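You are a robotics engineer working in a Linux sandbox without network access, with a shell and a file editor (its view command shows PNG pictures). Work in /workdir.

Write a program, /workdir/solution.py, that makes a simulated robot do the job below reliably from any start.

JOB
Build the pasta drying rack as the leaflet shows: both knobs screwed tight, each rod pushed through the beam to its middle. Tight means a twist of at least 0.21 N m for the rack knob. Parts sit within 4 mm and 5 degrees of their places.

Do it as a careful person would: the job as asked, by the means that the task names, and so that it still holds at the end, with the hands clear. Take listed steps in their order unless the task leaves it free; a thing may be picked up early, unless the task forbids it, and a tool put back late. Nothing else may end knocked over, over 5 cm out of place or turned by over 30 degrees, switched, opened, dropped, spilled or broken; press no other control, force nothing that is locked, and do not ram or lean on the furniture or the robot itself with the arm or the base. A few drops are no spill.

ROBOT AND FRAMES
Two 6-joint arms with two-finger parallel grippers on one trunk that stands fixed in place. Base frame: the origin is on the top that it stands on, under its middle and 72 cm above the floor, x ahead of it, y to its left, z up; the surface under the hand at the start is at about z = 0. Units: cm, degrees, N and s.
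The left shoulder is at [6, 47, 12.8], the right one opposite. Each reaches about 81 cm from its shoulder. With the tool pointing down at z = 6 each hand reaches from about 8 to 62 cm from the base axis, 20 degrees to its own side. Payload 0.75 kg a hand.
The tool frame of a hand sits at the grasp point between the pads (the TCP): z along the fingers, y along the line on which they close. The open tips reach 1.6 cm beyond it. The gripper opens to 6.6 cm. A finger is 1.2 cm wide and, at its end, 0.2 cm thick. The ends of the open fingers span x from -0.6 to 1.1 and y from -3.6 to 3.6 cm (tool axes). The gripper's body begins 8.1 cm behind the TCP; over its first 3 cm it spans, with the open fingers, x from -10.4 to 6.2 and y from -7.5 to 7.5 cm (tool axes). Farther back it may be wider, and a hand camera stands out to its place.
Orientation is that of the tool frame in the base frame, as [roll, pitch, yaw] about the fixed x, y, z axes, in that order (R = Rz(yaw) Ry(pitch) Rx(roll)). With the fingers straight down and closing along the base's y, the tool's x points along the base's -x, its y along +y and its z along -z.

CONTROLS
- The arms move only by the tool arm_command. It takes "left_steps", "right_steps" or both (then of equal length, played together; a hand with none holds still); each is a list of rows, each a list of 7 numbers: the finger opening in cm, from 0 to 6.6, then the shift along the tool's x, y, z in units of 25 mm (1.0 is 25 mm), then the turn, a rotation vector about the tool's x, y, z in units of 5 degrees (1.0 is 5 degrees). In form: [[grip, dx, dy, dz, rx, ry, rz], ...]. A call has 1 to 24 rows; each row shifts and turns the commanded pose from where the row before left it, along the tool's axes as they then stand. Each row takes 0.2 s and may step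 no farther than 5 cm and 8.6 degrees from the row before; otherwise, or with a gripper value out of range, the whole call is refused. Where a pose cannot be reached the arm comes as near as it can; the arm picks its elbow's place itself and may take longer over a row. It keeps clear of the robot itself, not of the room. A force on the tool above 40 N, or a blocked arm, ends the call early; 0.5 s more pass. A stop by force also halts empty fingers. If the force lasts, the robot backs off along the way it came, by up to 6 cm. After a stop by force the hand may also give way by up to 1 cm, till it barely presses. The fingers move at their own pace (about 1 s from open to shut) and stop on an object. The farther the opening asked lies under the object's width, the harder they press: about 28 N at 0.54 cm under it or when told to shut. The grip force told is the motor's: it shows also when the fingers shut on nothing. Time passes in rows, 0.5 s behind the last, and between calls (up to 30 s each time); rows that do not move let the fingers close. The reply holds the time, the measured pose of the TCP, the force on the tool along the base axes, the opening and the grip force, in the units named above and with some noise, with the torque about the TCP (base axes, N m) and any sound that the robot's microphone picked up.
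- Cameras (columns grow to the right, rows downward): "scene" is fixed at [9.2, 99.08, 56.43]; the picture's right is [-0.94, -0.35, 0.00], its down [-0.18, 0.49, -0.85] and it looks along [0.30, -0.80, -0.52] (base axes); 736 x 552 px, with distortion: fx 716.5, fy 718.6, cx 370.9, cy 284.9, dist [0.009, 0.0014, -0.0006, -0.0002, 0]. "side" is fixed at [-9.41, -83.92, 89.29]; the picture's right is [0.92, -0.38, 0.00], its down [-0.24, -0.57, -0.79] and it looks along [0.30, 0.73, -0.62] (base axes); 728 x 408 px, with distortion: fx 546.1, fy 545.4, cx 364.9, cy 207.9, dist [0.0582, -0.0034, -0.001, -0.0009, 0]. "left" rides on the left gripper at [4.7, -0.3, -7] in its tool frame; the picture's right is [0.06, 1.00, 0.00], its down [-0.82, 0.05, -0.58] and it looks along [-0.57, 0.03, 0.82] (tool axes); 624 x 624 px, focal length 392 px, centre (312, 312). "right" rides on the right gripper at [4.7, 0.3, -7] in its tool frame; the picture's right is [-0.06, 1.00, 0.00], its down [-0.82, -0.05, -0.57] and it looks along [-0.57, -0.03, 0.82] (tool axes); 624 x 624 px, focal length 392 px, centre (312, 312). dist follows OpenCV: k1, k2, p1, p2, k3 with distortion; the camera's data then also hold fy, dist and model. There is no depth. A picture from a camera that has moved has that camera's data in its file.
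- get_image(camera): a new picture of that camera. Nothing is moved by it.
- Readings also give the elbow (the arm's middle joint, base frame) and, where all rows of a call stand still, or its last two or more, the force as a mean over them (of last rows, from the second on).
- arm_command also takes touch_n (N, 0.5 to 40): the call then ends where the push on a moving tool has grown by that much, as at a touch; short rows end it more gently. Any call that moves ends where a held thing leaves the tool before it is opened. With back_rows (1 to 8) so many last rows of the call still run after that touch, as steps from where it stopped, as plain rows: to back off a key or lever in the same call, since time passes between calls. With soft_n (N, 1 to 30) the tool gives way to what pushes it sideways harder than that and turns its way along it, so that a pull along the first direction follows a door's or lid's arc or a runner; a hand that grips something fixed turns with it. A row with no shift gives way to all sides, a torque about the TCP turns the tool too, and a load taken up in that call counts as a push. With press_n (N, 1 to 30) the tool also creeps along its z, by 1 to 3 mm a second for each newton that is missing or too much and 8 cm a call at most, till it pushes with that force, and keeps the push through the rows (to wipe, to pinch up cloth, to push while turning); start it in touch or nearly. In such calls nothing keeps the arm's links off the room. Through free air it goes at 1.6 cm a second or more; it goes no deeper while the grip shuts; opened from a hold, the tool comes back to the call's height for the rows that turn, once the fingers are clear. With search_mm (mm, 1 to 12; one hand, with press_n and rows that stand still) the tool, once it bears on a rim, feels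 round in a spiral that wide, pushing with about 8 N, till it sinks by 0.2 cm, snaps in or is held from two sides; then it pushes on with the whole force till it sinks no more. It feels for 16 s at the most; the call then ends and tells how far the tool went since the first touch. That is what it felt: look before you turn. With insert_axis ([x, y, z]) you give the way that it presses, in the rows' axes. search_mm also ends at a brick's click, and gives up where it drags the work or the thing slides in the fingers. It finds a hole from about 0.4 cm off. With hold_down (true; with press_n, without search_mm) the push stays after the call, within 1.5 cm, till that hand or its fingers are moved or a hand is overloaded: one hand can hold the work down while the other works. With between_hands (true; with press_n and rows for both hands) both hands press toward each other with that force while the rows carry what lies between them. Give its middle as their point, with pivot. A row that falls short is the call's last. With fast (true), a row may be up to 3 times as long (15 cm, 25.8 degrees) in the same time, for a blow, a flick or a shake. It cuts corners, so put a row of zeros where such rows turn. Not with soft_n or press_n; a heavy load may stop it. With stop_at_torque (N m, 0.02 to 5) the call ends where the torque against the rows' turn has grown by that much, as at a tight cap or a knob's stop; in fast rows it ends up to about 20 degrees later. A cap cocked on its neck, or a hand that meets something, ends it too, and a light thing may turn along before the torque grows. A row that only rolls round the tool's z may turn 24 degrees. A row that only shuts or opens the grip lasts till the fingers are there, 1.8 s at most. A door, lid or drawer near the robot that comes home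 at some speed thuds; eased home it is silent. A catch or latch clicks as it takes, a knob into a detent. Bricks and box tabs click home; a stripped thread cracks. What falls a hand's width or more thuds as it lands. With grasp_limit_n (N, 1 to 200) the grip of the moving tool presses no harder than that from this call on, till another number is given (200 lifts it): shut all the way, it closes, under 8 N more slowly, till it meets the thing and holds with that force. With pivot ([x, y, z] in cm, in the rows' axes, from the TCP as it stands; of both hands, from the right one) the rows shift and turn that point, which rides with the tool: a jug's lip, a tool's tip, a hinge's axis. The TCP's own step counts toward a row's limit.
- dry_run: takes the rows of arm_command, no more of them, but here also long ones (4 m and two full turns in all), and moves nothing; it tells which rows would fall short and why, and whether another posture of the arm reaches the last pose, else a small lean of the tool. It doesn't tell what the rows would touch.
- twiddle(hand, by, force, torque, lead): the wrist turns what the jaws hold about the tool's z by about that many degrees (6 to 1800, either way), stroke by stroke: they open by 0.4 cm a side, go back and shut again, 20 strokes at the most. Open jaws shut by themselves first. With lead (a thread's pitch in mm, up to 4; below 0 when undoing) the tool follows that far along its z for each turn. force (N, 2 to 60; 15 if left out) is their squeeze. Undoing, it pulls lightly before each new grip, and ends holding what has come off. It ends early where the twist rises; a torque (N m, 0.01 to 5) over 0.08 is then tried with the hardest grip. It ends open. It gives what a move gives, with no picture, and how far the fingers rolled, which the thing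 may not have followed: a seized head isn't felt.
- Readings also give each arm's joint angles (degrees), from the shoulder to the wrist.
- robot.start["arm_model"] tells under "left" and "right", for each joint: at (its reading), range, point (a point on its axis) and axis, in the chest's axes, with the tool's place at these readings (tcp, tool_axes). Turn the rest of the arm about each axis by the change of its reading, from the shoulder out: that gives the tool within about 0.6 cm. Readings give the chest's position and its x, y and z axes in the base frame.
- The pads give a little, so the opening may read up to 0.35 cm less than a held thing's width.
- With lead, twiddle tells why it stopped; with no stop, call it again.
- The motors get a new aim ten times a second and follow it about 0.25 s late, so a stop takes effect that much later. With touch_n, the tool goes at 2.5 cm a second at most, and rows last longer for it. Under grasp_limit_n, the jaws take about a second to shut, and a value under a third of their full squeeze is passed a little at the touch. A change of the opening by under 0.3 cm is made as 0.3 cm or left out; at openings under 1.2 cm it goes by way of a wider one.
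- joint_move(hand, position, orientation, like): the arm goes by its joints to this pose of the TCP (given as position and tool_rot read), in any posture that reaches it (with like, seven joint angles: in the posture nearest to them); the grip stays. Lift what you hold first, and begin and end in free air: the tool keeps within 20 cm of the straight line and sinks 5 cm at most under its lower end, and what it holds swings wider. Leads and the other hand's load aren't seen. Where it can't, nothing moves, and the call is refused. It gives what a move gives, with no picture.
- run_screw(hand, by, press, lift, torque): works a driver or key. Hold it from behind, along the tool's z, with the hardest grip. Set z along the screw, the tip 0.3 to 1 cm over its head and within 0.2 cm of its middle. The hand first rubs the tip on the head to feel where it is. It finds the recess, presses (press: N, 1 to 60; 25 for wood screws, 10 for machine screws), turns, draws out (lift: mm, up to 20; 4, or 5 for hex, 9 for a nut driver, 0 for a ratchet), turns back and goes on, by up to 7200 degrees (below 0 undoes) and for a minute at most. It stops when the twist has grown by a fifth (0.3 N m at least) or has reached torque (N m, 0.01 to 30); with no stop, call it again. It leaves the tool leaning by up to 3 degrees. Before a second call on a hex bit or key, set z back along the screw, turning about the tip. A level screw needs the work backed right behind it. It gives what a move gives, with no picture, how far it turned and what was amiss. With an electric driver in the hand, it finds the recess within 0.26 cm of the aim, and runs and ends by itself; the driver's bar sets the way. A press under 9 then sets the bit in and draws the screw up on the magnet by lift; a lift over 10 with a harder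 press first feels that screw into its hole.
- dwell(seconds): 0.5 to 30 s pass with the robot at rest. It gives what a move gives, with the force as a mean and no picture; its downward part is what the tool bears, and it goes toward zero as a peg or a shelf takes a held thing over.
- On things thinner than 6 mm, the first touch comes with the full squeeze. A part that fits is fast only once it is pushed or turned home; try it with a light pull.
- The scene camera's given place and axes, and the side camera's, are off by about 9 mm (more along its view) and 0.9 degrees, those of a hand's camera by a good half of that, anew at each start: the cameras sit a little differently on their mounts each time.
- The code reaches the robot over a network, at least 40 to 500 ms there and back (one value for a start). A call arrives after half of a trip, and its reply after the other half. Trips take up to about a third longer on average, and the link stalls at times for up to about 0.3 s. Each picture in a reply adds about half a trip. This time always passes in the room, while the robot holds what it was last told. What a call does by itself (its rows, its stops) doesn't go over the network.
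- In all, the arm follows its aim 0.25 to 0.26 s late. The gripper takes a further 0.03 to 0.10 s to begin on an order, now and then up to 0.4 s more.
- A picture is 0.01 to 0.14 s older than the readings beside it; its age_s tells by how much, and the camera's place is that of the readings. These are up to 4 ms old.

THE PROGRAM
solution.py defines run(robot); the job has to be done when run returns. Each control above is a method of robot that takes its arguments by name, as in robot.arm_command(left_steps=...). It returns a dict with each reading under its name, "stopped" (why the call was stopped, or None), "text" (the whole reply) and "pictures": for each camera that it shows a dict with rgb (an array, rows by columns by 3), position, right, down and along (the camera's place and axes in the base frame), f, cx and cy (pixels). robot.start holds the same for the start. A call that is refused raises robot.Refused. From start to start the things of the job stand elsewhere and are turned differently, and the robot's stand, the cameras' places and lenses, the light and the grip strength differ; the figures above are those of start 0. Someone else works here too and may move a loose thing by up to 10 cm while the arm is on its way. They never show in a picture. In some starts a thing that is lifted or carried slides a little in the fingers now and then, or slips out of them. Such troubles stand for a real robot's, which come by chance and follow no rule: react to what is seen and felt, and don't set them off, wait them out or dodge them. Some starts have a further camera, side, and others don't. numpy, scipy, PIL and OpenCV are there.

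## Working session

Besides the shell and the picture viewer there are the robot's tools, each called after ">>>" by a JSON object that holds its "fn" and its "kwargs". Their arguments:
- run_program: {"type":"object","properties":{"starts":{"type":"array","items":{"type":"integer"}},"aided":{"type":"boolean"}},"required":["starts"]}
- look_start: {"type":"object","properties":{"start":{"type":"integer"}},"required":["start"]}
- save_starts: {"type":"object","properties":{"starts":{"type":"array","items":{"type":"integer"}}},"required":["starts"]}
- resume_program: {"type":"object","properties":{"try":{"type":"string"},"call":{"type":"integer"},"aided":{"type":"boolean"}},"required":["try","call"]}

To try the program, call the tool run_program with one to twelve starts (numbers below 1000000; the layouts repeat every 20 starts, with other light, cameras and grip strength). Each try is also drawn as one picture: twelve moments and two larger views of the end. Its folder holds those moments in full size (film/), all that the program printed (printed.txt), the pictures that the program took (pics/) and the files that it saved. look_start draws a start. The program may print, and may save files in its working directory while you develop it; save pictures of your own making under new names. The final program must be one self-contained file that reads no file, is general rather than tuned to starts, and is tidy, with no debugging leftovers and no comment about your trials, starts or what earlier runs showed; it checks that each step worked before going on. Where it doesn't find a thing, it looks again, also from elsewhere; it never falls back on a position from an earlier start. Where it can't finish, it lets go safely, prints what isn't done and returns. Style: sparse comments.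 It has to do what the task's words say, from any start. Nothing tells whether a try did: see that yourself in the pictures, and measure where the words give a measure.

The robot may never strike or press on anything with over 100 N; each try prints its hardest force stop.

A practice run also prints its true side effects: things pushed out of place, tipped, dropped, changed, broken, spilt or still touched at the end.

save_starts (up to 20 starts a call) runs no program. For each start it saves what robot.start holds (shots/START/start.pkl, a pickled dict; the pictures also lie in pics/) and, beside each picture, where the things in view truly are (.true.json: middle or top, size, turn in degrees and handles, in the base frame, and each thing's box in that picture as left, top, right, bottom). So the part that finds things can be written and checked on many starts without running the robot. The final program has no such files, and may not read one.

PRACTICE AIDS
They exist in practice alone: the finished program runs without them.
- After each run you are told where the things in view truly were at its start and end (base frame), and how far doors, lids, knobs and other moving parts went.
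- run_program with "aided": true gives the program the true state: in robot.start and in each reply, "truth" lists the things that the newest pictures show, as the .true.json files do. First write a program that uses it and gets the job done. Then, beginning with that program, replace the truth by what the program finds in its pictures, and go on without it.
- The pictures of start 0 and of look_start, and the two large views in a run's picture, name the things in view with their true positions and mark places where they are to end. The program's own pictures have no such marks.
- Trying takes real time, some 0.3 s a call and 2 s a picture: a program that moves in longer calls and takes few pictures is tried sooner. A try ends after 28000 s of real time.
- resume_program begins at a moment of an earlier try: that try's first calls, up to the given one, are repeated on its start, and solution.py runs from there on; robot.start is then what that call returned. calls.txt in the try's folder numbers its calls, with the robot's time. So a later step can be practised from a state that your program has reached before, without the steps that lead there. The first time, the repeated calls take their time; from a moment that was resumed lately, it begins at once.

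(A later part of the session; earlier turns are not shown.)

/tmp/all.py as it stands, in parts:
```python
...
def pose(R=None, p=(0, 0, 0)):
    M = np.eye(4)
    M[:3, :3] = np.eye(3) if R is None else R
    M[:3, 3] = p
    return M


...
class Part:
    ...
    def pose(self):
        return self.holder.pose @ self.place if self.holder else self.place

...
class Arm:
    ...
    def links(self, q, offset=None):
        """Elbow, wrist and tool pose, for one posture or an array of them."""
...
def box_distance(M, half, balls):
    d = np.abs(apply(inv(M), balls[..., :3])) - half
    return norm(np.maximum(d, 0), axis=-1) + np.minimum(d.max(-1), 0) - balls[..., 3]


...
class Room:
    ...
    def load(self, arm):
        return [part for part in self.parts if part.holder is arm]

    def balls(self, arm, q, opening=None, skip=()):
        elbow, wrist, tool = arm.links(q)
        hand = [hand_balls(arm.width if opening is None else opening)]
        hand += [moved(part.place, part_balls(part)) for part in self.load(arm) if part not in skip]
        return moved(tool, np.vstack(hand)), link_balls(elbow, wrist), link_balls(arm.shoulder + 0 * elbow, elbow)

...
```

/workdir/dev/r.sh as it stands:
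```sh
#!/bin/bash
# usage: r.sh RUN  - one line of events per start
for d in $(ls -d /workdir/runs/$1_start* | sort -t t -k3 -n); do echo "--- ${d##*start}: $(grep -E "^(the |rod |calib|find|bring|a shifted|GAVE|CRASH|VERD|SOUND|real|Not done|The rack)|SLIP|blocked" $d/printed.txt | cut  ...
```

>>> {"fn": "run_program", "kwargs": {"starts": [65,66,67,68,69,70,71,72,73,74,77,80], "aided": true}}

```text
start 65: the program ran to its end; ended at 2062 s after 1105 calls; force stops 0; side effects: none; picture: runs/052_start65/film.png
truly, at the start (base frame, cm): drying rack base middle [31.9, 17.5, 1.3], turned -94.0 degrees; drilled beam middle [43.8, 16.1, 1.4], turned 84.0 degrees; rack post middle [43.7, 48.8, 1.1], turned -100.0 degrees; rack post middle [34.2, 37.5, 1.1], turned -90.0 degrees; drying rod middle [30.9, -5.4, 1.7], turned -93.0 degrees; drying rod middle [30.0, -9.3, 1.7], turned -93.0 degrees; drying rod middle [30.3, -13.4, 1.7], turned -93.0 degrees; drying rod middle [30.5, -17.4, 1.7], turned -93.0 degrees; drying rod middle [29.7, -21.3, 1.7], turned -93.0 degrees; drying rod middle [29.7, -25.3, 1.7], turned -93.0 degrees; drying rod middle [29.0, -29.3, 1.7], turned -93.0 degrees; rack knob middle [19.3, 8.9, 1.2], turned -29.0 degrees; rack knob middle [15.5, 21.3, 1.2], turned 102.0 degrees; rod rest middle [30.0, -17.4, 1.0], turned -93.0 degrees; press barrel middle [32.0, -39.5, 4.8], turned -90.0 degrees; bronze pasta die middle [23.5, -39.0, 0.8], turned 0.0 degrees
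truly, at the end (base frame, cm): drying rack base middle [32.3, 25.2, 1.3], turned -94.0 degrees; drilled beam middle [32.3, 25.2, 23.9], turned 86.0 degrees; rack post middle [31.3, 11.2, 13.5], turned 175.0 degrees; rack post middle [33.2, 39.1, 13.5], turned 175.0 degrees; drying rod middle [33.0, 36.0, 23.8], turned -93.0 degrees; drying rod middle [32.9, 32.4, 23.8], turned -94.0 degrees; drying rod middle [32.5, 28.8, 23.8], turned -94.0 degrees; drying rod middle [32.4, 25.2, 23.8], turned -94.0 degrees; drying rod middle [32.0, 21.6, 23.9], turned -94.0 degrees; drying rod middle [31.9, 18.0, 23.8], turned -93.0 degrees; drying rod middle [31.4, 14.4, 23.8], turned 87.0 degrees; rack knob middle [33.2, 39.1, 26.5], turned 160.0 degrees; rack knob middle [31.3, 11.3, 26.5], turned -115.0 degrees; press barrel middle [32.0, -39.5, 4.8], turned -90.0 degrees; rod rest middle [30.0, -17.4, 1.0], turned -93.0 degrees; bronze pasta die middle [23.5, -39.0, 0.8], turned 0.0 degrees

start 66: the program ran to its end; ended at 1920 s after 1153 calls; force stops 0; side effects: none; picture: runs/052_start66/film.png
truly, at the start (base frame, cm): drying rack base middle [34.2, 22.9, 1.3], turned -89.0 degrees; drilled beam middle [45.6, 23.8, 1.4], turned 89.0 degrees; rack post middle [29.9, 51.5, 1.1], turned -103.0 degrees; rack post middle [35.8, 43.6, 1.1], turned -89.0 degrees; drying rod middle [19.3, -2.3, 1.7], turned -80.0 degrees; drying rod middle [19.3, -6.4, 1.7], turned -80.0 degrees; drying rod middle [20.5, -10.2, 1.7], turned -80.0 degrees; drying rod middle [21.6, -14.1, 1.7], turned -80.0 degrees; drying rod middle [21.6, -18.1, 1.7], turned -80.0 degrees; drying rod middle [22.5, -22.0, 1.7], turned -80.0 degrees; drying rod middle [22.7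, -26.1, 1.7], turned -80.0 degrees; rack knob middle [11.6, 17.6, 1.2], turned 37.0 degrees; rack knob middle [23.6, 27.4, 1.2], turned 158.0 degrees; pasta press stand middle [36.0, -51.0, 5.5], turned -90.0 degrees; pasta dough middle [42.0, -34.0, 3.5], turned 0.0 degrees; press barrel middle [32.0, -34.5, 4.8], turned -90.0 degrees
truly, at the end (base frame, cm): drying rack base middle [34.2, 26.8, 1.3], turned -88.0 degrees; drilled beam middle [34.2, 26.9, 23.9], turned 92.0 degrees; rack post middle [34.6, 12.8, 13.5], turned -179.0 degrees; rack post middle [33.8, 40.8, 13.5], turned -179.0 degrees; drying rod middle [34.1, 37.7, 23.8], turned -88.0 degrees; drying rod middle [34.1, 34.0, 23.8], turned -88.0 degrees; drying rod middle [34.0, 30.5, 23.8], turned -89.0 degrees; drying rod middle [34.3, 26.9, 23.8], turned -88.0 degrees; drying rod middle [34.3, 23.3, 23.8], turned -88.0 degrees; drying rod middle [34.5, 19.7, 23.8], turned 92.0 degrees; drying rod middle [34.4, 16.0, 23.8], turned -88.0 degrees; rack knob middle [33.8, 40.8, 26.5], turned -126.0 degrees; rack knob middle [34.6, 12.8, 26.5], turned -75.0 degrees; press barrel middle [32.0, -34.5, 4.8], turned -90.0 degrees; bronze pasta die middle [23.5, -34.0, 0.8], turned 0.0 degrees; rod rest middle [21.1, -14.1, 1.0], turned -79.0 degrees

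start 67: the program ran to its end; ended at 1925 s after 1038 calls; force stops 0; side effects: none; picture: runs/052_start67/film.png
truly, at the start (base frame, cm): drying rack base middle [33.2, 14.2, 1.3], turned -83.0 degrees; drilled beam middle [44.0, 13.8, 1.4], turned -90.0 degrees; rack post middle [35.2, 40.2, 1.1], turned -92.0 degrees; rack post middle [34.0, 33.8, 1.1], turned -90.0 degrees; drying rod middle [25.9, -6.6, 1.7], turned -96.0 degrees; drying rod middle [24.8, -10.5, 1.7], turned -96.0 degrees; drying rod middle [24.9, -14.5, 1.7], turned -96.0 degrees; drying rod middle [24.9, -18.5, 1.7], turned -96.0 degrees; drying rod middle [23.7, -22.4, 1.7], turned -96.0 degrees; drying rod middle [23.5, -26.4, 1.7], turned -96.0 degrees; drying rod middle [22.6, -30.4, 1.7], turned -96.0 degrees; rack knob middle [14.2, 4.9, 1.2], turned -27.0 degrees; rack knob middle [20.7, 22.2, 1.2], turned -24.0 degrees; rod rest middle [24.4, -18.6, 1.0], turned -96.0 degrees; drying rack leaflet middle [62.6, 8.6, 11.8], turned -94.0 degrees; press barrel middle [32.0, -44.5, 4.8], turned -90.0 degrees
truly, at the end (base frame, cm): drying rack base middle [31.5, 26.4, 1.3], turned -84.0 degrees; drilled beam middle [31.5, 26.4, 23.9], turned -83.0 degrees; rack post middle [33.1, 12.5, 13.5], turned -174.0 degrees; rack post middle [29.9, 40.3, 13.5], turned -175.0 degrees; drying rod middle [30.3, 37.2, 23.8], turned -83.0 degrees; drying rod middle [30.6, 33.6, 23.8], turned -84.0 degrees; drying rod middle [31.2, 30.0, 23.9], turned -83.0 degrees; drying rod middle [31.6, 26.5, 23.8], turned -83.0 degrees; drying rod middle [31.9, 22.9, 23.9], turned -83.0 degrees; drying rod middle [32.3, 19.3, 23.8], turned -83.0 degrees; drying rod middle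 [32.7, 15.7, 23.8], turned 97.0 degrees; rack knob middle [29.9, 40.3, 26.5], turned -118.0 degrees; rack knob middle [33.1, 12.5, 26.5], turned 123.0 degrees; rod rest middle [24.2, -18.6, 1.0], turned -96.0 degrees; press barrel middle [32.0, -44.5, 4.8], turned -90.0 degrees; bronze pasta die middle [23.5, -44.0, 0.8], turned 0.0 degrees

start 68: the program ran to its end; ended at 1697 s after 1002 calls; force stops 0; side effects: none; picture: runs/052_start68/film.png
truly, at the start (base frame, cm): drying rack base middle [34.9, 24.8, 1.3], turned -84.0 degrees; drilled beam middle [45.5, 22.0, 1.4], turned -89.0 degrees; rack post middle [44.1, 49.2, 1.1], turned -89.0 degrees; rack post middle [32.3, 44.9, 1.1], turned -88.0 degrees; drying rod middle [34.1, 0.1, 1.7], turned -101.0 degrees; drying rod middle [32.6, -3.7, 1.7], turned -101.0 degrees; drying rod middle [32.4, -7.7, 1.7], turned -101.0 degrees; drying rod middle [32.0, -11.7, 1.7], turned -101.0 degrees; drying rod middle [30.6, -15.5, 1.7], turned -101.0 degrees; drying rod middle [30.1, -19.5, 1.7], turned -101.0 degrees; drying rod middle [28.8, -23.4, 1.7], turned -101.0 degrees; rack knob middle [9.2, 21.4, 1.2], turned -14.0 degrees; rack knob middle [15.6, 33.1, 1.2], turned -147.0 degrees; rod rest middle [31.5, -11.7, 1.0], turned -101.0 degrees; drying rack leaflet middle [62.1, 17.4, 11.8], turned -93.0 degrees; press barrel middle [32.0, -34.5, 4.8], turned -90.0 degrees
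truly, at the end (base frame, cm): drying rack base middle [33.8, 28.3, 1.3], turned -83.0 degrees; drilled beam middle [33.8, 28.3, 23.9], turned -83.0 degrees; rack post middle [32.1, 42.2, 13.5], turned -174.0 degrees; rack post middle [35.5, 14.4, 13.5], turned -174.0 degrees; drying rod middle [32.6, 39.1, 23.9], turned -83.0 degrees; drying rod middle [33.0, 35.5, 23.8], turned -83.0 degrees; drying rod middle [33.4, 31.9, 23.8], turned -83.0 degrees; drying rod middle [33.9, 28.4, 23.8], turned -83.0 degrees; drying rod middle [34.2, 24.8, 23.8], turned -83.0 degrees; drying rod middle [34.9, 21.2, 23.9], turned -83.0 degrees; drying rod middle [35.1, 17.6, 23.8], turned -83.0 degrees; rack knob middle [32.1, 42.2, 26.5], turned -177.0 degrees; rack knob middle [35.5, 14.4, 26.5], turned -9.0 degrees; press barrel middle [32.0, -34.5, 4.8], turned -90.0 degrees; bronze pasta die middle [23.5, -34.0, 0.8], turned 0.0 degrees; pasta dough middle [42.0, -34.0, 3.5], turned 0.0 degrees

start 69: the program ran to its end; ended at 2018 s after 1170 calls; force stops 0; side effects: none; picture: runs/052_start69/film.png
truly, at the start (base frame, cm): drying rack base middle [31.8, 14.7, 1.3], turned -90.0 degrees; drilled beam middle [48.3, 6.0, 1.4], turned -93.0 degrees; rack post middle [30.2, 39.8, 1.1], turned -96.0 degrees; rack post middle [35.5, 34.7, 1.1], turned -90.0 degrees; drying rod middle [31.4, -9.5, 1.7], turned -91.0 degrees; drying rod middle [30.6, -13.5, 1.7], turned -91.0 degrees; drying rod middle [31.0, -17.5, 1.7], turned -91.0 degrees; drying rod middle [31.3, -21.5, 1.7], turned -91.0 degrees; drying rod middle [30.5, -25.5, 1.7], turned -91.0 degrees; drying rod middle [30.7, -29.5, 1.7], turned -91.0 degrees; drying rod middle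 [30.1, -33.5, 1.7], turned -91.0 degrees; rack knob middle [21.6, 13.9, 1.2], turned 126.0 degrees; rack knob middle [17.0, 2.6, 1.2], turned -137.0 degrees; rod rest middle [30.8, -21.6, 1.0], turned -91.0 degrees; drying rack leaflet middle [65.1, 13.0, 11.8], turned -88.0 degrees; press barrel middle [32.0, -44.5, 4.8], turned -90.0 degrees
truly, at the end (base frame, cm): drying rack base middle [31.3, 25.0, 1.3], turned -90.0 degrees; drilled beam middle [31.3, 25.1, 23.9], turned -90.0 degrees; rack post middle [31.3, 11.1, 13.5], turned 179.0 degrees; rack post middle [31.3, 39.0, 13.5], turned 179.0 degrees; drying rod middle [31.4, 35.9, 23.8], turned -90.0 degrees; drying rod middle [31.2, 32.3, 23.8], turned -90.0 degrees; drying rod middle [31.3, 28.7, 23.8], turned -89.0 degrees; drying rod middle [31.3, 25.1, 23.8], turned -90.0 degrees; drying rod middle [31.4, 21.5, 23.8], turned -90.0 degrees; drying rod middle [31.3, 17.8, 23.8], turned -90.0 degrees; drying rod middle [31.2, 14.3, 23.8], turned 90.0 degrees; rack knob middle [31.3, 11.1, 26.5], turned -8.0 degrees; rack knob middle [31.3, 39.0, 26.5], turned 56.0 degrees; rod rest middle [30.8, -21.7, 1.0], turned -91.0 degrees; press barrel middle [32.0, -44.5, 4.8], turned -90.0 degrees; bronze pasta die middle [23.5, -44.0, 0.8], turned 0.0 degrees

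start 70: the program ran to its end; ended at 2049 s after 1046 calls; force stops 0; side effects: none; picture: runs/052_start70/film.png
truly, at the start (base frame, cm): drying rack base middle [30.2, 13.4, 1.3], turned -87.0 degrees; drilled beam middle [42.5, 15.0, 1.4], turned -99.0 degrees; rack post middle [27.0, 41.3, 1.1], turned -82.0 degrees; rack post middle [34.3, 34.4, 1.1], turned -90.0 degrees; drying rod middle [27.6, -10.4, 1.7], turned -104.0 degrees; drying rod middle [25.9, -14.1, 1.7], turned -104.0 degrees; drying rod middle [25.4, -18.1, 1.7], turned -104.0 degrees; drying rod middle [24.8, -22.1, 1.7], turned -104.0 degrees; drying rod middle [23.1, -25.8, 1.7], turned -104.0 degrees; drying rod middle [22.3, -29.7, 1.7], turned -104.0 degrees; drying rod middle [20.9, -33.5, 1.7], turned -104.0 degrees; rack knob middle [18.7, 18.0, 1.2], turned 74.0 degrees; rack knob middle [16.9, 26.0, 1.2], turned -145.0 degrees; rod rest middle [24.3, -22.1, 1.0], turned -104.0 degrees; drying rack leaflet middle [64.9, 10.2, 11.8], turned -91.0 degrees; press barrel middle [32.0, -44.5, 4.8], turned -90.0 degrees
truly, at the end (base frame, cm): drying rack base middle [29.1, 24.8, 1.3], turned -87.0 degrees; drilled beam middle [29.0, 24.8, 23.9], turned -87.0 degrees; rack post middle [29.8, 10.8, 13.5], turned -177.0 degrees; rack post middle [28.4, 38.7, 13.5], turned -178.0 degrees; drying rod middle [28.6, 35.5, 23.8], turned -87.0 degrees; drying rod middle [28.8, 32.0, 23.8], turned -86.0 degrees; drying rod middle [28.8, 28.3, 23.8], turned -87.0 degrees; drying rod middle [29.1, 24.8, 23.8], turned -87.0 degrees; drying rod middle [29.3, 21.2, 23.8], turned -87.0 degrees; drying rod middle [29.5, 17.6, 23.8], turned -87.0 degrees; drying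 rod middle [29.7, 14.0, 23.8], turned -87.0 degrees; rack knob middle [28.4, 38.7, 26.5], turned -108.0 degrees; rack knob middle [29.8, 10.8, 26.5], turned -4.0 degrees; rod rest middle [24.2, -22.2, 1.0], turned -105.0 degrees; press barrel middle [32.0, -44.5, 4.8], turned -90.0 degrees; bronze pasta die middle [23.5, -44.0, 0.8], turned 0.0 degrees

start 71: the program ran to its end; ended at 1897 s after 1115 calls; force stops 0; side effects: none; picture: runs/052_start71/film.png
truly, at the start (base frame, cm): drying rack base middle [31.4, 11.8, 1.3], turned -88.0 degrees; drilled beam middle [44.6, 8.7, 1.4], turned -82.0 degrees; rack post middle [36.2, 44.0, 1.1], turned -77.0 degrees; rack post middle [27.9, 33.6, 1.1], turned -94.0 degrees; drying rod middle [27.5, -9.1, 1.7], turned -100.0 degrees; drying rod middle [26.1, -12.9, 1.7], turned -100.0 degrees; drying rod middle [25.9, -16.9, 1.7], turned -100.0 degrees; drying rod middle [25.6, -20.9, 1.7], turned -100.0 degrees; drying rod middle [24.2, -24.7, 1.7], turned -100.0 degrees; drying rod middle [23.7, -28.7, 1.7], turned -100.0 degrees; drying rod middle [22.5, -32.6, 1.7], turned -100.0 degrees; rack knob middle [10.8, 15.8, 1.2], turned -3.0 degrees; rack knob middle [19.7, 12.5, 1.2], turned 156.0 degrees; rod rest middle [25.0, -20.9, 1.0], turned -100.0 degrees; drying rack leaflet middle [63.8, 14.1, 11.8], turned -96.0 degrees; press barrel middle [32.0, -44.5, 4.8], turned -90.0 degrees
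truly, at the end (base frame, cm): drying rack base middle [30.5, 25.0, 1.3], turned -89.0 degrees; drilled beam middle [30.5, 25.0, 23.9], turned -89.0 degrees; rack post middle [30.8, 10.9, 13.5], turned -180.0 degrees; rack post middle [30.2, 39.0, 13.5], turned -180.0 degrees; drying rod middle [30.1, 35.7, 23.9], turned -89.0 degrees; drying rod middle [30.3, 32.2, 23.9], turned -89.0 degrees; drying rod middle [30.4, 28.6, 23.8], turned -88.0 degrees; drying rod middle [30.5, 25.0, 23.8], turned -88.0 degrees; drying rod middle [30.4, 21.4, 23.8], turned -88.0 degrees; drying rod middle [30.6, 17.8, 23.8], turned -90.0 degrees; drying rod middle [30.6, 14.2, 23.8], turned -89.0 degrees; rack knob middle [30.2, 39.0, 26.5], turned 173.0 degrees; rack knob middle [30.8, 10.9, 26.5], turned -133.0 degrees; rod rest middle [25.0, -20.8, 1.0], turned -100.0 degrees; press barrel middle [32.0, -44.5, 4.8], turned -90.0 degrees; bronze pasta die middle [23.5, -44.0, 0.8], turned 0.0 degrees

start 72: the program ran to its end; ended at 2486 s after 1302 calls; force stops 0; side effects: none; picture: runs/052_start72/film.png
truly, at the start (base frame, cm): drying rack base middle [30.5, 20.1, 1.3], turned -90.0 degrees; drilled beam middle [41.4, 22.9, 1.4], turned -92.0 degrees; rack post middle [28.7, 52.6, 1.1], turned -109.0 degrees; rack post middle [30.2, 43.5, 1.1], turned -91.0 degrees; drying rod middle [25.7, -2.6, 1.7], turned -89.0 degrees; drying rod middle [25.1, -6.6, 1.7], turned -89.0 degrees; drying rod middle [25.6, -10.6, 1.7], turned -89.0 degrees; drying rod middle [26.1, -14.6, 1.7], turned -89.0 degrees; drying rod middle [25.5, -18.6, 1.7], turned -89.0 degrees; drying rod middle [25.8, -22.6, 1.7], turned -89.0 degrees; drying rod middle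 [25.3, -26.6, 1.7], turned -89.0 degrees; rack knob middle [21.2, 36.7, 1.2], turned -53.0 degrees; rack knob middle [15.9, 28.0, 1.2], turned -59.0 degrees; rod rest middle [25.6, -14.7, 1.0], turned -89.0 degrees; drying rack leaflet middle [57.6, 29.5, 11.8], turned -90.0 degrees; press barrel middle [27.0, -34.5, 4.8], turned -90.0 degrees
truly, at the end (base frame, cm): drying rack base middle [30.5, 23.9, 1.3], turned -90.0 degrees; drilled beam middle [30.4, 23.9, 23.9], turned -90.0 degrees; rack post middle [30.4, 9.9, 13.5], turned 179.0 degrees; rack post middle [30.5, 37.9, 13.5], turned 179.0 degrees; drying rod middle [30.4, 34.7, 23.8], turned -90.0 degrees; drying rod middle [30.4, 31.1, 23.8], turned -90.0 degrees; drying rod middle [30.4, 27.5, 23.8], turned -90.0 degrees; drying rod middle [30.3, 23.9, 23.8], turned -90.0 degrees; drying rod middle [30.2, 20.3, 23.8], turned -90.0 degrees; drying rod middle [30.5, 16.7, 23.8], turned -91.0 degrees; drying rod middle [30.2, 13.1, 23.8], turned -90.0 degrees; rack knob middle [30.4, 9.9, 26.5], turned 92.0 degrees; rack knob middle [30.5, 37.9, 26.5], turned 115.0 degrees; press barrel middle [27.0, -34.5, 4.8], turned -90.0 degrees; pasta dough middle [37.0, -34.0, 3.5], turned 0.0 degrees; bronze pasta die middle [18.5, -34.0, 0.8], turned 0.0 degrees

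start 73: the program ran to its end; ended at 2075 s after 1217 calls; force stops 0; side effects: none; picture: runs/052_start73/film.png
truly, at the start (base frame, cm): drying rack base middle [30.6, 11.3, 1.3], turned -97.0 degrees; drilled beam middle [44.6, 16.0, 1.4], turned -83.0 degrees; rack post middle [39.8, 39.4, 1.1], turned -93.0 degrees; rack post middle [35.5, 34.7, 1.1], turned -90.0 degrees; drying rod middle [26.2, -11.9, 1.7], turned -90.0 degrees; drying rod middle [25.5, -15.9, 1.7], turned -90.0 degrees; drying rod middle [26.0, -19.9, 1.7], turned -90.0 degrees; drying rod middle [26.3, -23.9, 1.7], turned -90.0 degrees; drying rod middle [25.6, -27.9, 1.7], turned -90.0 degrees; drying rod middle [25.8, -31.9, 1.7], turned -90.0 degrees; drying rod middle [25.2, -35.9, 1.7], turned -90.0 degrees; rack knob middle [28.1, 48.7, 1.2], turned -149.0 degrees; rack knob middle [18.2, 18.8, 1.2], turned -1.0 degrees; rod rest middle [25.8, -24.0, 1.0], turned -90.0 degrees; drying rack leaflet middle [63.7, 7.9, 11.8], turned -92.0 degrees; press barrel middle [32.0, -44.5, 4.8], turned -90.0 degrees
truly, at the end (base frame, cm): drying rack base middle [32.2, 24.1, 1.3], turned -97.0 degrees; drilled beam middle [32.2, 24.1, 23.9], turned -97.0 degrees; rack post middle [30.6, 10.2, 13.5], turned 172.0 degrees; rack post middle [33.9, 38.0, 13.5], turned 172.0 degrees; drying rod middle [33.5, 34.8, 23.8], turned -97.0 degrees; drying rod middle [33.1, 31.2, 23.8], turned -97.0 degrees; drying rod middle [32.6, 27.7, 23.8], turned -97.0 degrees; drying rod middle [32.4, 24.1, 23.8], turned -96.0 degrees; drying rod middle [31.8, 20.5, 23.8], turned -96.0 degrees; drying rod middle [31.5, 17.0, 23.8], turned -97.0 degrees; drying rod middle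 [30.9, 13.4, 23.8], turned -96.0 degrees; rack knob middle [30.6, 10.2, 26.5], turned -91.0 degrees; rack knob middle [33.9, 38.0, 26.5], turned 180.0 degrees; rod rest middle [25.8, -23.9, 1.0], turned -91.0 degrees; press barrel middle [32.0, -44.5, 4.8], turned -90.0 degrees; bronze pasta die middle [23.5, -44.0, 0.8], turned 0.0 degrees

start 74: the program ran to its end; ended at 2204 s after 1261 calls; force stops 0; side effects: none; picture: runs/052_start74/film.png
truly, at the start (base frame, cm): drying rack base middle [36.1, 21.1, 1.3], turned -88.0 degrees; drilled beam middle [46.0, 16.8, 1.4], turned -93.0 degrees; rack post middle [27.2, 54.8, 1.1], turned -87.0 degrees; rack post middle [33.0, 48.7, 1.1], turned -89.0 degrees; drying rod middle [25.2, -2.7, 1.7], turned -95.0 degrees; drying rod middle [24.2, -6.6, 1.7], turned -95.0 degrees; drying rod middle [24.3, -10.6, 1.7], turned -95.0 degrees; drying rod middle [24.3, -14.7, 1.7], turned -95.0 degrees; drying rod middle [23.3, -18.6, 1.7], turned -95.0 degrees; drying rod middle [23.1, -22.6, 1.7], turned -95.0 degrees; drying rod middle [22.2, -26.5, 1.7], turned -95.0 degrees; rack knob middle [18.5, 33.2, 1.2], turned 3.0 degrees; rack knob middle [23.9, 24.4, 1.2], turned -100.0 degrees; rod rest middle [23.8, -14.7, 1.0], turned -95.0 degrees; drying rack leaflet middle [64.7, 20.8, 11.8], turned -86.0 degrees; press barrel middle [32.0, -34.5, 4.8], turned -90.0 degrees
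truly, at the end (base frame, cm): drying rack base middle [36.5, 28.6, 1.3], turned -86.0 degrees; drilled beam middle [36.5, 28.6, 23.9], turned -86.0 degrees; rack post middle [37.5, 14.6, 13.5], turned -177.0 degrees; rack post middle [35.6, 42.5, 13.5], turned -176.0 degrees; drying rod middle [35.9, 39.4, 23.8], turned -87.0 degrees; drying rod middle [36.2, 35.8, 23.8], turned -85.0 degrees; drying rod middle [36.4, 32.2, 23.8], turned -86.0 degrees; drying rod middle [36.5, 28.6, 23.8], turned -86.0 degrees; drying rod middle [36.9, 25.1, 23.8], turned -86.0 degrees; drying rod middle [37.1, 21.5, 23.9], turned -86.0 degrees; drying rod middle [37.3, 17.9, 23.8], turned 94.0 degrees; rack knob middle [35.6, 42.5, 26.5], turned -122.0 degrees; rack knob middle [37.5, 14.6, 26.5], turned 37.0 degrees; press barrel middle [32.0, -34.5, 4.8], turned -90.0 degrees; bronze pasta die middle [23.5, -34.0, 0.8], turned 0.0 degrees; rod rest middle [23.9, -14.6, 1.0], turned -95.0 degrees

start 77: the program ran to its end; ended at 2897 s after 1550 calls; force stops 0; side effects: none; picture: runs/052_start77/film.png
truly, at the start (base frame, cm): drying rack base middle [33.9, 15.9, 1.3], turned -88.0 degrees; drilled beam middle [46.5, 15.9, 1.4], turned -96.0 degrees; rack post middle [33.6, 48.2, 1.1], turned -99.0 degrees; rack post middle [27.1, 39.1, 1.1], turned -89.0 degrees; drying rod middle [38.5, -6.4, 1.7], turned -99.0 degrees; drying rod middle [37.2, -10.2, 1.7], turned -99.0 degrees; drying rod middle [37.1, -14.2, 1.7], turned -99.0 degrees; drying rod middle [36.9, -18.3, 1.7], turned -99.0 degrees; drying rod middle [35.6, -22.1, 1.7], turned -99.0 degrees; drying rod middle [35.2, -26.1, 1.7], turned -99.0 degrees; drying rod middle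 [34.1, -30.0, 1.7], turned -99.0 degrees; rack knob middle [8.8, 24.2, 1.2], turned -92.0 degrees; rack knob middle [23.7, 0.4, 1.2], turned 132.0 degrees; rod rest middle [36.4, -18.3, 1.0], turned -99.0 degrees; drying rack leaflet middle [65.3, 24.5, 11.8], turned -92.0 degrees; press barrel middle [32.0, -39.5, 4.8], turned -90.0 degrees
truly, at the end (base frame, cm): drying rack base middle [33.6, 26.8, 1.3], turned -87.0 degrees; drilled beam middle [33.6, 26.9, 23.9], turned -87.0 degrees; rack post middle [34.4, 12.9, 13.5], turned -177.0 degrees; rack post middle [32.8, 40.8, 13.5], turned -177.0 degrees; drying rod middle [33.2, 37.7, 23.9], turned -86.0 degrees; drying rod middle [33.2, 34.1, 23.9], turned -87.0 degrees; drying rod middle [33.4, 30.5, 23.9], turned -86.0 degrees; drying rod middle [33.7, 26.9, 23.9], turned -86.0 degrees; drying rod middle [33.9, 23.3, 23.9], turned -86.0 degrees; drying rod middle [34.1, 19.7, 23.9], turned -87.0 degrees; drying rod middle [34.3, 16.1, 23.8], turned 94.0 degrees; rack knob middle [34.4, 12.9, 26.5], turned 150.0 degrees; rack knob middle [32.8, 40.8, 26.5], turned -94.0 degrees; press barrel middle [32.0, -39.5, 4.8], turned -90.0 degrees; bronze pasta die middle [23.5, -39.0, 0.8], turned 0.0 degrees; rod rest middle [36.4, -18.1, 1.0], turned -99.0 degrees

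start 80: the program ran to its end; ended at 1727 s after 999 calls; force stops 0; side effects: none; picture: runs/052_start80/film.png
truly, at the start (base frame, cm): drying rack base middle [34.4, 22.9, 1.3], turned -83.0 degrees; drilled beam middle [48.3, 23.4, 1.4], turned -91.0 degrees; rack post middle [39.4, 53.5, 1.1], turned -108.0 degrees; rack post middle [35.2, 44.5, 1.1], turned -93.0 degrees; drying rod middle [36.2, -1.1, 1.7], turned -94.0 degrees; drying rod middle [35.2, -5.0, 1.7], turned -94.0 degrees; drying rod middle [35.4, -9.1, 1.7], turned -94.0 degrees; drying rod middle [35.5, -13.1, 1.7], turned -94.0 degrees; drying rod middle [34.5, -17.0, 1.7], turned -94.0 degrees; drying rod middle [34.4, -21.0, 1.7], turned -94.0 degrees; drying rod middle [33.5, -25.0, 1.7], turned -94.0 degrees; rack knob middle [17.8, 19.3, 1.2], turned 52.0 degrees; rack knob middle [14.2, 33.3, 1.2], turned 30.0 degrees; pasta press stand middle [36.0, -51.0, 5.5], turned -90.0 degrees; pasta dough middle [42.0, -34.0, 3.5], turned 0.0 degrees; press barrel middle [32.0, -34.5, 4.8], turned -90.0 degrees
truly, at the end (base frame, cm): drying rack base middle [33.3, 28.5, 1.3], turned -83.0 degrees; drilled beam middle [33.3, 28.5, 23.9], turned -83.0 degrees; rack post middle [35.0, 14.6, 13.5], turned -174.0 degrees; rack post middle [31.6, 42.4, 13.5], turned -174.0 degrees; drying rod middle [32.1, 39.3, 23.8], turned -83.0 degrees; drying rod middle [32.5, 35.7, 23.8], turned -83.0 degrees; drying rod middle [32.9, 32.1, 23.9], turned -83.0 degrees; drying rod middle [33.3, 28.5, 23.8], turned -83.0 degrees; drying rod middle [33.9, 25.0, 23.8], turned -83.0 degrees; drying rod middle [34.3, 21.4, 23.8], turned -83.0 degrees; drying rod middle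 [34.7, 17.8, 23.8], turned -83.0 degrees; rack knob middle [31.6, 42.4, 26.5], turned -118.0 degrees; rack knob middle [35.0, 14.6, 26.5], turned 144.0 degrees; press barrel middle [32.0, -34.5, 4.8], turned -90.0 degrees; bronze pasta die middle [23.5, -34.0, 0.8], turned 0.0 degrees; pasta dough middle [42.0, -34.0, 3.5], turned 0.0 degrees
```

```bash
cd /workdir; bash dev/r.sh 052 12; python dev/t38.py 052
```

```text
--- 65: 2 rod 7: there is no room to take the rod|VERDICT post z [13.5 13.5] beam z 23.9 knob z [26.5 26.5] rods [-0.    0.14 -0.01  0.13 -0.02  0.13 -0.13] twists [0.39 0.35]|real 2267 cpu 75 t 2061.2 |
--- 66: the right post: the post is not where it was|2 rod 5: not right yet|STOPPED arm_command 912 stopped in row 7 (left hand): the arm was blocked (upper arm on something outsid|f686   blocked 4.48 [-1.92  2.8  -2.41 -2.38 -0.51  2.18]|rod 6: something blocks the left hand|VERDICT post z [13.5 13.5] beam z 23.9 knob z [26.5 26.5] rods [ 0.21  0.1  -0.1   0.1  -0.    0.1  -0.11] twists [0.36 0.39]|real 2159 cpu 82 t 1920.0 |
--- 67: VERDICT post z [13.5 13.5] beam z 23.9 knob z [26.5 26.5] rods [ 0.04 -0.07  0.11  0.11 -0.   -0.02 -0.03] twists [0.32 0.37]|real 2236 cpu 71 t 1923.7 |
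--- 68: VERDICT post z [13.5 13.5] beam z 23.9 knob z [26.5 26.5] rods [ 0.12  0.08  0.04  0.11 -0.03  0.23 -0.01] twists [0.33 0.34]|real 1921 cpu 65 t 1696.7 |
--- 69: rod 5: not right yet|VERDICT post z [13.5 13.5] beam z 23.9 knob z [26.5 26.5] rods [ 0.1 -0.1  0.   0.   0.1  0.  -0.1] twists [0.3  0.33]|real 2342 cpu 78 t 2017.8 |
--- 70: rod 3: not right yet|VERDICT post z [13.5 13.5] beam z 23.9 knob z [26.5 26.5] rods [ 0.07  0.1  -0.09  0.03  0.05  0.07  0.09] twists [0.35 0.35]|real 2334 cpu 70 t 2047.5 |
--- 71: the right knob: the knob is not where it was|rod 5: not right yet|rod 7: not right yet|VERDICT post z [13.5 13.5] beam z 23.9 knob z [26.5 26.5] rods [-0.17 -0.05 -0.02  0.   -0.18 -0.05 -0.13] twists [0.38 0.32]|real 2199 cpu 80 t 1896.3 |
--- 72: f80   SLIP beam t 576.3 [39.6  18.1  24.15]|the beam: the beam slipped out of the left hand|rod 1: not right yet|2 rod 3: not right yet|rod 5: not right yet|2 rod 6: not right yet|f980   SLIP rod t 2193.5 [ 25.22 -22.56   7.68]|rod 7: the rod slipped out of the right hand|rod 7: not right yet|VERDICT post z [13.5 13.5] beam z 23.9 knob z [26.5 26.5] rods [-0.07 -0.06 -0.05 -0.13 -0.22  0.09 -0.19] twists [0.35 0.33]|real 2632 cpu 97 t 2484.1 |
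--- 73: the left post: the post is not where it was|rod 7: missed the rod|VERDICT post z [13.5 13.5] beam z 23.9 knob z [26.5 26.5] rods [-0.    0.02 -0.06  0.17 -0.01  0.11 -0.06] twists [0.28 0.31]|real 2354 cpu 81 t 2074.4 |
--- 74: the right post: cannot see how the post sits in the hand|the right knob: the knob is not where it was|the left knob: there is no knob that can be taken|rod 6: not right yet|a shifted rod: not right yet|VERDICT post z [13.5 13.5] beam z 23.9 knob z [26.5 26.5] rods [ 0.1   0.16  0.11 -0.03  0.13  0.09  0.04] twists [0.33 0.36]|real 2522 cpu 86 t 2203.6 |
--- 77: 2 the left post: cannot see how the post sits in the hand|2 the beam: the beam does not go over the studs|rod 2: not right yet|rod 3: missed the rod|rod 3: not right yet|rod 5: not right yet|VERDICT post z [13.5 13.5] beam z 23.9 knob z [26.5 26.5] rods [0.22 0.01 0.01 0.1  0.1  0.09 0.08] twists [0.35 0.33]|real 3094 cpu 111 t 2896.0 |
--- 80: rod 3: not right yet|VERDICT post z [13.5 13.5] beam z 23.9 knob z [26.5 26.5] rods [0.12 0.08 0.04 0.   0.17 0.13 0.09] twists [0.36 0.37]|real 1960 cpu 67 t 1726.6 |
start66 y -3.6 slide -0.08 inspect 0.65 share 0.99 239.0
start69 y -3.6 slide -4.04 inspect -3.81 share 0.99 240.0
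start71 y -3.6 slide -0.12 inspect -0.28 share 0.99 244.0
start71 y -10.8 slide 0.0 inspect -0.44 share 0.86 208.0
start72 y 3.6 slide -7.52 inspect -7.49 share 0.95 233.0
start72 y 3.6 slide 0.09 inspect 0.27 share 0.96 236.0
start72 y -7.2 slide -1.73 inspect -1.72 share 1.0 240.0
start72 y -7.2 slide 0.06 inspect 0.27 share 0.97 236.0
start72 y -10.8 slide -5.3 inspect -5.52 share 1.0 232.0
start74 y -7.2 slide -1.65 inspect -2.15 share 1.0 240.0
start74 y 0.0 slide -0.04 inspect 0.27 share 0.88 210.0
start74 y 0.0 slide 0.34 inspect 0.27 share 0.91 215.0
start77 y 7.2 slide -0.31 inspect -0.43 share 0.95 234.0
start77 y 3.6 slide -2.06 inspect -0.7 share 0.97 233.0
start77 y -3.6 slide -1.34 inspect -1.61 share 0.94 224.0
81 truth 0.027 0.097
slide mean -0.023 sd 0.105 range -0.26 0.31 by y [ 0.04 -0.04 -0.05 -0.03 -0.01 -0.02 -0.06]
inspect mean -0.023 sd 0.066 range -0.19 0.11 by y [ 0.   -0.03 -0.04 -0.   -0.05 -0.03 -0.01]
review mean 0.002 sd 0.061 range -0.18 0.15 by y [ 0.01 -0.01  0.    0.03 -0.01 -0.   -0.01]
insp-rev -0.025432098765432093 0.05296281907373472 -0.24 0.14
```

```bash
cd /workdir; d=runs/052_start66; grep -n -B14 -A10 "STOPPED" $d/printed.txt | cut -c1-220; awk '$1>=905 && $1<=918' $d/trace.txt | cut -c1-220; grep -E "^ *91[0-3]\b" $d/calls.txt | cut -c1-400
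```

```text
405-f654   both 0.91 0.9 0 [-0.04 -0.01  0.04  0.05  0.05 -0.23] [ 0.04 -0.05 -0.05 -0.15 -0.04  0.09]
406-f657   rod 0.89 205 0.04 [ 0.34  0.02 -0.02  0.    0.07  0.3 ]
407-f657   light 0.95 4.4
408-f658   beam 0.87 114 [-0.01  0.06  0.05  0.02  0.1  -0.15]
409-f661   rod 0.82 103 0.13 [-0.08  0.   -0.01 -0.   -0.04  0.23]
410-f661   slide 0.0 0.06 [0.   0.03 0.21] 0.03
411-f662   both 0.97 0.91 0 [ 0.01  0.08 -0.08  0.06 -0.08 -0.09] [ 0.28  0.01 -0.06 -0.1  -0.26 -0.  ]
412-f684   inspect rod -3.6 243 0.99 0.04 [-0.04  0.02 -0.03  0.    0.11  0.15]
413-f684   tip error 0.08
414-== checkpoint c12 call 897 t 1512.6
415-## rod 6
416-f685   locate rod 0.94 116 [ 0.14  0.14 -0.03  0.   -0.    0.36] 0.06
417-f685   anchor left True [-1.06 -0.04  1.52 -0.55 -1.79 -0.39]
418-f686   locate rod 0.97 106 [ 0.04  0.08 -0.02  0.    0.    0.25] 0.14
419:STOPPED arm_command 912 stopped in row 7 (left hand): the arm was blocked (upper arm on something outsid
420-f686   stop left True 2.3 11 [-2.17 -0.49  3.21]
421-f686   blocked 4.48 [-1.92  2.8  -2.41 -2.38 -0.51  2.18]
422-rod 6: something blocks the left hand
423-f686   anchor left True [ 0.28 -1.87  1.3   2.17 -0.24 -0.75]
424-f687   base 0.96 [ 0.46 -0.21 -0.07 -0.03  0.37  0.87]
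425-f691   found rod 0.97 [ 23.42 -25.79   1.68]
426-f691   found rod 0.94 [ 23.15 -21.79   1.68]
427-f692   both 0.99 0.9 0 [ 0.25  0.13 -0.1  -0.06 -0.24 -0.16] [ 0.28  0.01 -0.15 -0.08 -0.29  0.18]
428-f714   inspect rod -7.2 9 0.05 0.1 [-1.35  0.   -0.06 -0.02 -4.29  0.82]
429-f715   locate rod 0.95 125 [ 0.05  0.02 -0.02  0.   -0.01  0.06] 0.06
905 joi l 0 1532.3 [21.85, -13.93, 20.91] [71.5, 36.0, 0.0, 46.9, 14.0, 64.9, 154.7] F [0.2, 0.7, -1.6] w 2.81 0.0 [-0.   0.9 -1.7  0.1  0.6  0.1]
906 arm l 24 1537.9 [6.33, -20.35, 13.65] [81.0, 48.0, 0.0, 44.0, 37.4, 57.3, 37.7] F [-0.5, 4.8, 1.3] w 2.81 0.0 [0. 0. 0. 0. 0. 0.]
907 arm l 24 1543.3 [21.98, -18.69, 7.61] [69.4, 49.1, 0.0, 52.3, 34.5, 46.4, -85.7] F [4.1, -9.5, -0.9] w 2.81 0.0 [0. 0. 0. 0. 0. 0.]
908 arm l 9 1545.6 [27.13, -17.1, 6.64] [65.6, 48.7, 0.0, 54.4, 31.7, 43.7, -122.3] F [2.2, -6.3, -2.2] w 2.81 0.1 [0. 0. 0. 0. 0. 0.]
909 dwe l 0 1546.7 [27.14, -17.09, 6.67] [65.6, 48.6, 0.0, 54.4, 31.7, 43.7, -122.3] F [3.5, -5.4, -1.3] w 2.81 0.1 [-0.   0.1  0.1  0.4 -0.3 -0.5]
911 arm l 6 1548.6 [25.47, -20.43, 5.79] [68.0, 56.0, 0.0, 42.7, 30.1, 45.5, -119.6] F [-7.5, 14.2, 2.5] w 2.81 0.1 [-0.   0.1  0.1  0.4 -0.3 -0.5]
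912 arm l 11 1550.9 [25.34, -20.91, 7.04] [68.3, 56.0, 0.0, 40.8, 29.6, 46.1, -118.9] F [1.7, -4.1, -0.6] w 2.81 0.0 [-0.7 -0.5  0.3  0.3 -0.1 -0.2]
913 arm l 5 1552.5 [26.05, -20.48, 6.31] [67.5, 55.8, 0.0, 42.5, 30.7, 45.3, -120.1] F [3.3, -6.1, 0.1] w 2.81 0.1 [-0.7 -0.5  0.3  0.3 -0.1 -0.2]
914 arm l 1 1553.5 [26.06, -20.47, 6.29] [67.5, 55.8, 0.0, 42.5, 30.6, 45.2, -120.3] F [2.3, -5.6, -0.3] w 4.59 0.2 [-0.7 -0.5  0.3  0.3 -0.1 -0.2]
915 joi l 0 1554.2 [26.04, -20.44, 6.31] [67.5, 55.8, 0.0, 42.4, 30.5, 45.4, -120.1] F [-1.8, 4.4, -2.0] w 4.59 0.0 [-0.7 -0.5  0.3  0.3 -0.1 -0.2]
916 arm l 24 1559.9 [45.33, 18.28, 42.95] [34.6, 1.0, 0.0, 63.2, 4.2, 66.1, -46.2] F [0.2, -0.9, 1.4] w 4.59 0.1 [0. 0. 0. 0. 0. 0.]
917 arm l 21 1564.7 [24.13, 55.19, 30.08] [-26.7, -28.6, 0.0, 103.1, 2.5, 105.2, -26.3] F [2.4, 0.8, 2.5] w 4.59 0.0 [0. 0. 0. 0. 0. 0.]
918 arm l 1 1565.8 [24.02, 55.25, 30.06] [-27.0, -28.7, 0.0, 103.2, 2.5, 105.2, -26.3] F [2.0, 0.6, 2.2] w 6.59 0.0 [-0.2 -0.2  0.1 -0.1 -0.1 -0.1]
910 1546.7 s get_image
911 1548.6 s arm_command
912 1550.9 s arm_command
913 1552.5 s arm_command
```

```bash
cd /workdir; grep -l "STOPPED" runs/0[45]*/printed.txt | while read f; do echo $f $(grep STOPPED $f | cut -c1-120 | head -3); done
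```

```text
runs/041_start13/printed.txt STOPPED arm_command 499 stopped in row 8 (left hand): the held thing left the tool; the commanded pose i
runs/041_start9/printed.txt STOPPED arm_command 682 stopped in row 10 (left hand): the arm was blocked (hand on something outside);
runs/047_start41/printed.txt STOPPED arm_command 777 stopped in row 5 (left hand): the held thing left the tool; the commanded pose i
runs/047_start42/printed.txt STOPPED arm_command 729 stopped in row 6 (right hand): the force on the tool passed its limit at 45 N (t STOPPED arm_command 771 stopped in row 6 (right hand): the force on the tool passed its limit at 43 N (t STOPPED arm_command 810 stopped in row 6 (right hand): the force on the tool passed its limit at 45 N (t
runs/047_start51/printed.txt STOPPED arm_command 666 stopped in row 6 (right hand): the force on the tool passed its limit at 47 N (t
runs/048_start50/printed.txt STOPPED arm_command 613 stopped in row 8 (left hand): the held thing left the tool; the commanded pose i STOPPED twiddle 691 the jaws are shut, and hold nothing
runs/051_start54/printed.txt STOPPED arm_command 819 stopped in row 4 (right hand): the held thing left the tool; the commanded pose
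runs/052_start66/printed.txt STOPPED arm_command 912 stopped in row 7 (left hand): the arm was blocked (upper arm on something outsid
runs/052_start72/printed.txt STOPPED arm_command 263 stopped in row 7 (left hand): the held thing left the tool; the commanded pose i STOPPED arm_command 1141 stopped in row 5 (right hand): the held thing left the tool; the commanded pose
```

```bash
cd /workdir; cat > /tmp/t.py <<'EOF'
import sys; sys.path.insert(0,'/workdir/dev')
from lab import *
c,n=pickle.load(open('/workdir/runs/052_start66/c12.pkl','rb')); a=c.left
print(a.lengths,a.crook,a.shoulder,a.bias,a.signs)
for q in ([65.6, 48.6, 0.0, 54.4, 31.7, 43.7, -122.3],[68.0, 56.0, 0.0, 42.7, 30.1, 45.5, -119.6],[68.3, 56.0, 0.0, 40.8, 29.6, 46.1, -118.9]):
    q=np.array(q)[a.used]*a.signs+a.bias
    hand,fore,upper=c.room.balls(a,q); e,w,t=a.links(q); print('elbow',e,'wrist',w)
    for p in c.room.parts:
        if p.holder: print(p.kind,p.pose[:3,3],box_distance(*p.box,upper).min().round(1),box_distance(*p.box,fore).min().round(1))
EOF
python /tmp/t.py; ls runs/052_start66/film
```

```text
[30.59 30.   19.97] 11.22732829989081 [ 6.02 47.01 12.79] [-0.32  0.38 -0.    2.43 -0.22  0.26] [-1.  1.  1. -1.  1. -1.]
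elbow [16.85 22.74 28.07] wrist [28.76 -3.91 21.13]
post [34.29 13.36 11.52] 15.0 7.4
post [33.68 41.35 11.52] 18.1 20.2
beam [34.01 27.43 23.85] 12.7 6.9
knob [34.35 13.42 26.26] 14.4 7.0
knob [33.77 41.38 26.23] 17.8 19.7
rod [33.9  38.25 23.82] 7.6 12.7
rod [33.99 34.64 23.81] 5.9 9.4
rod [33.79 31.05 23.81] 4.3 6.4
rod [34.09 27.44 23.81] 3.7 4.1
rod [34.04 23.85 23.82] 3.0 2.9
elbow [16.47 20.69 24.53] wrist [27.42 -6.84 19.79]
post [34.29 13.36 11.52] 14.4 9.1
post [33.68 41.35 11.52] 18.9 21.9
beam [34.01 27.43 23.85] 12.9 8.5
knob [34.35 13.42 26.26] 14.0 9.0
knob [33.77 41.38 26.23] 19.0 21.5
rod [33.9  38.25 23.82] 8.8 14.3
rod [33.99 34.64 23.81] 7.0 10.9
rod [33.79 31.05 23.81] 5.5 7.7
rod [34.09 27.44 23.81] 4.2 4.8
rod [34.04 23.85 23.82] 2.7 2.7
elbow [16.33 20.64 24.53] wrist [27.18 -7.08 20.77]
post [34.29 13.36 11.52] 14.6 9.3
post [33.68 41.35 11.52] 19.0 22.1
beam [34.01 27.43 23.85] 13.0 8.7
knob [34.35 13.42 26.26] 14.1 9.1
knob [33.77 41.38 26.23] 19.1 21.6
rod [33.9  38.25 23.82] 8.9 14.4
rod [33.99 34.64 23.81] 7.1 11.0
rod [33.79 31.05 23.81] 5.6 7.8
rod [34.09 27.44 23.81] 4.3 4.9
rod [34.04 23.85 23.82] 2.8 2.8
00_0s.png
01_52s.png
02_125s.png
03_190s.png
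04_296s.png
05_459s.png
06_722s.png
07_944s.png
08_1165s.png
09_1362s.png
10_1675s.png
11_1920s.png
```

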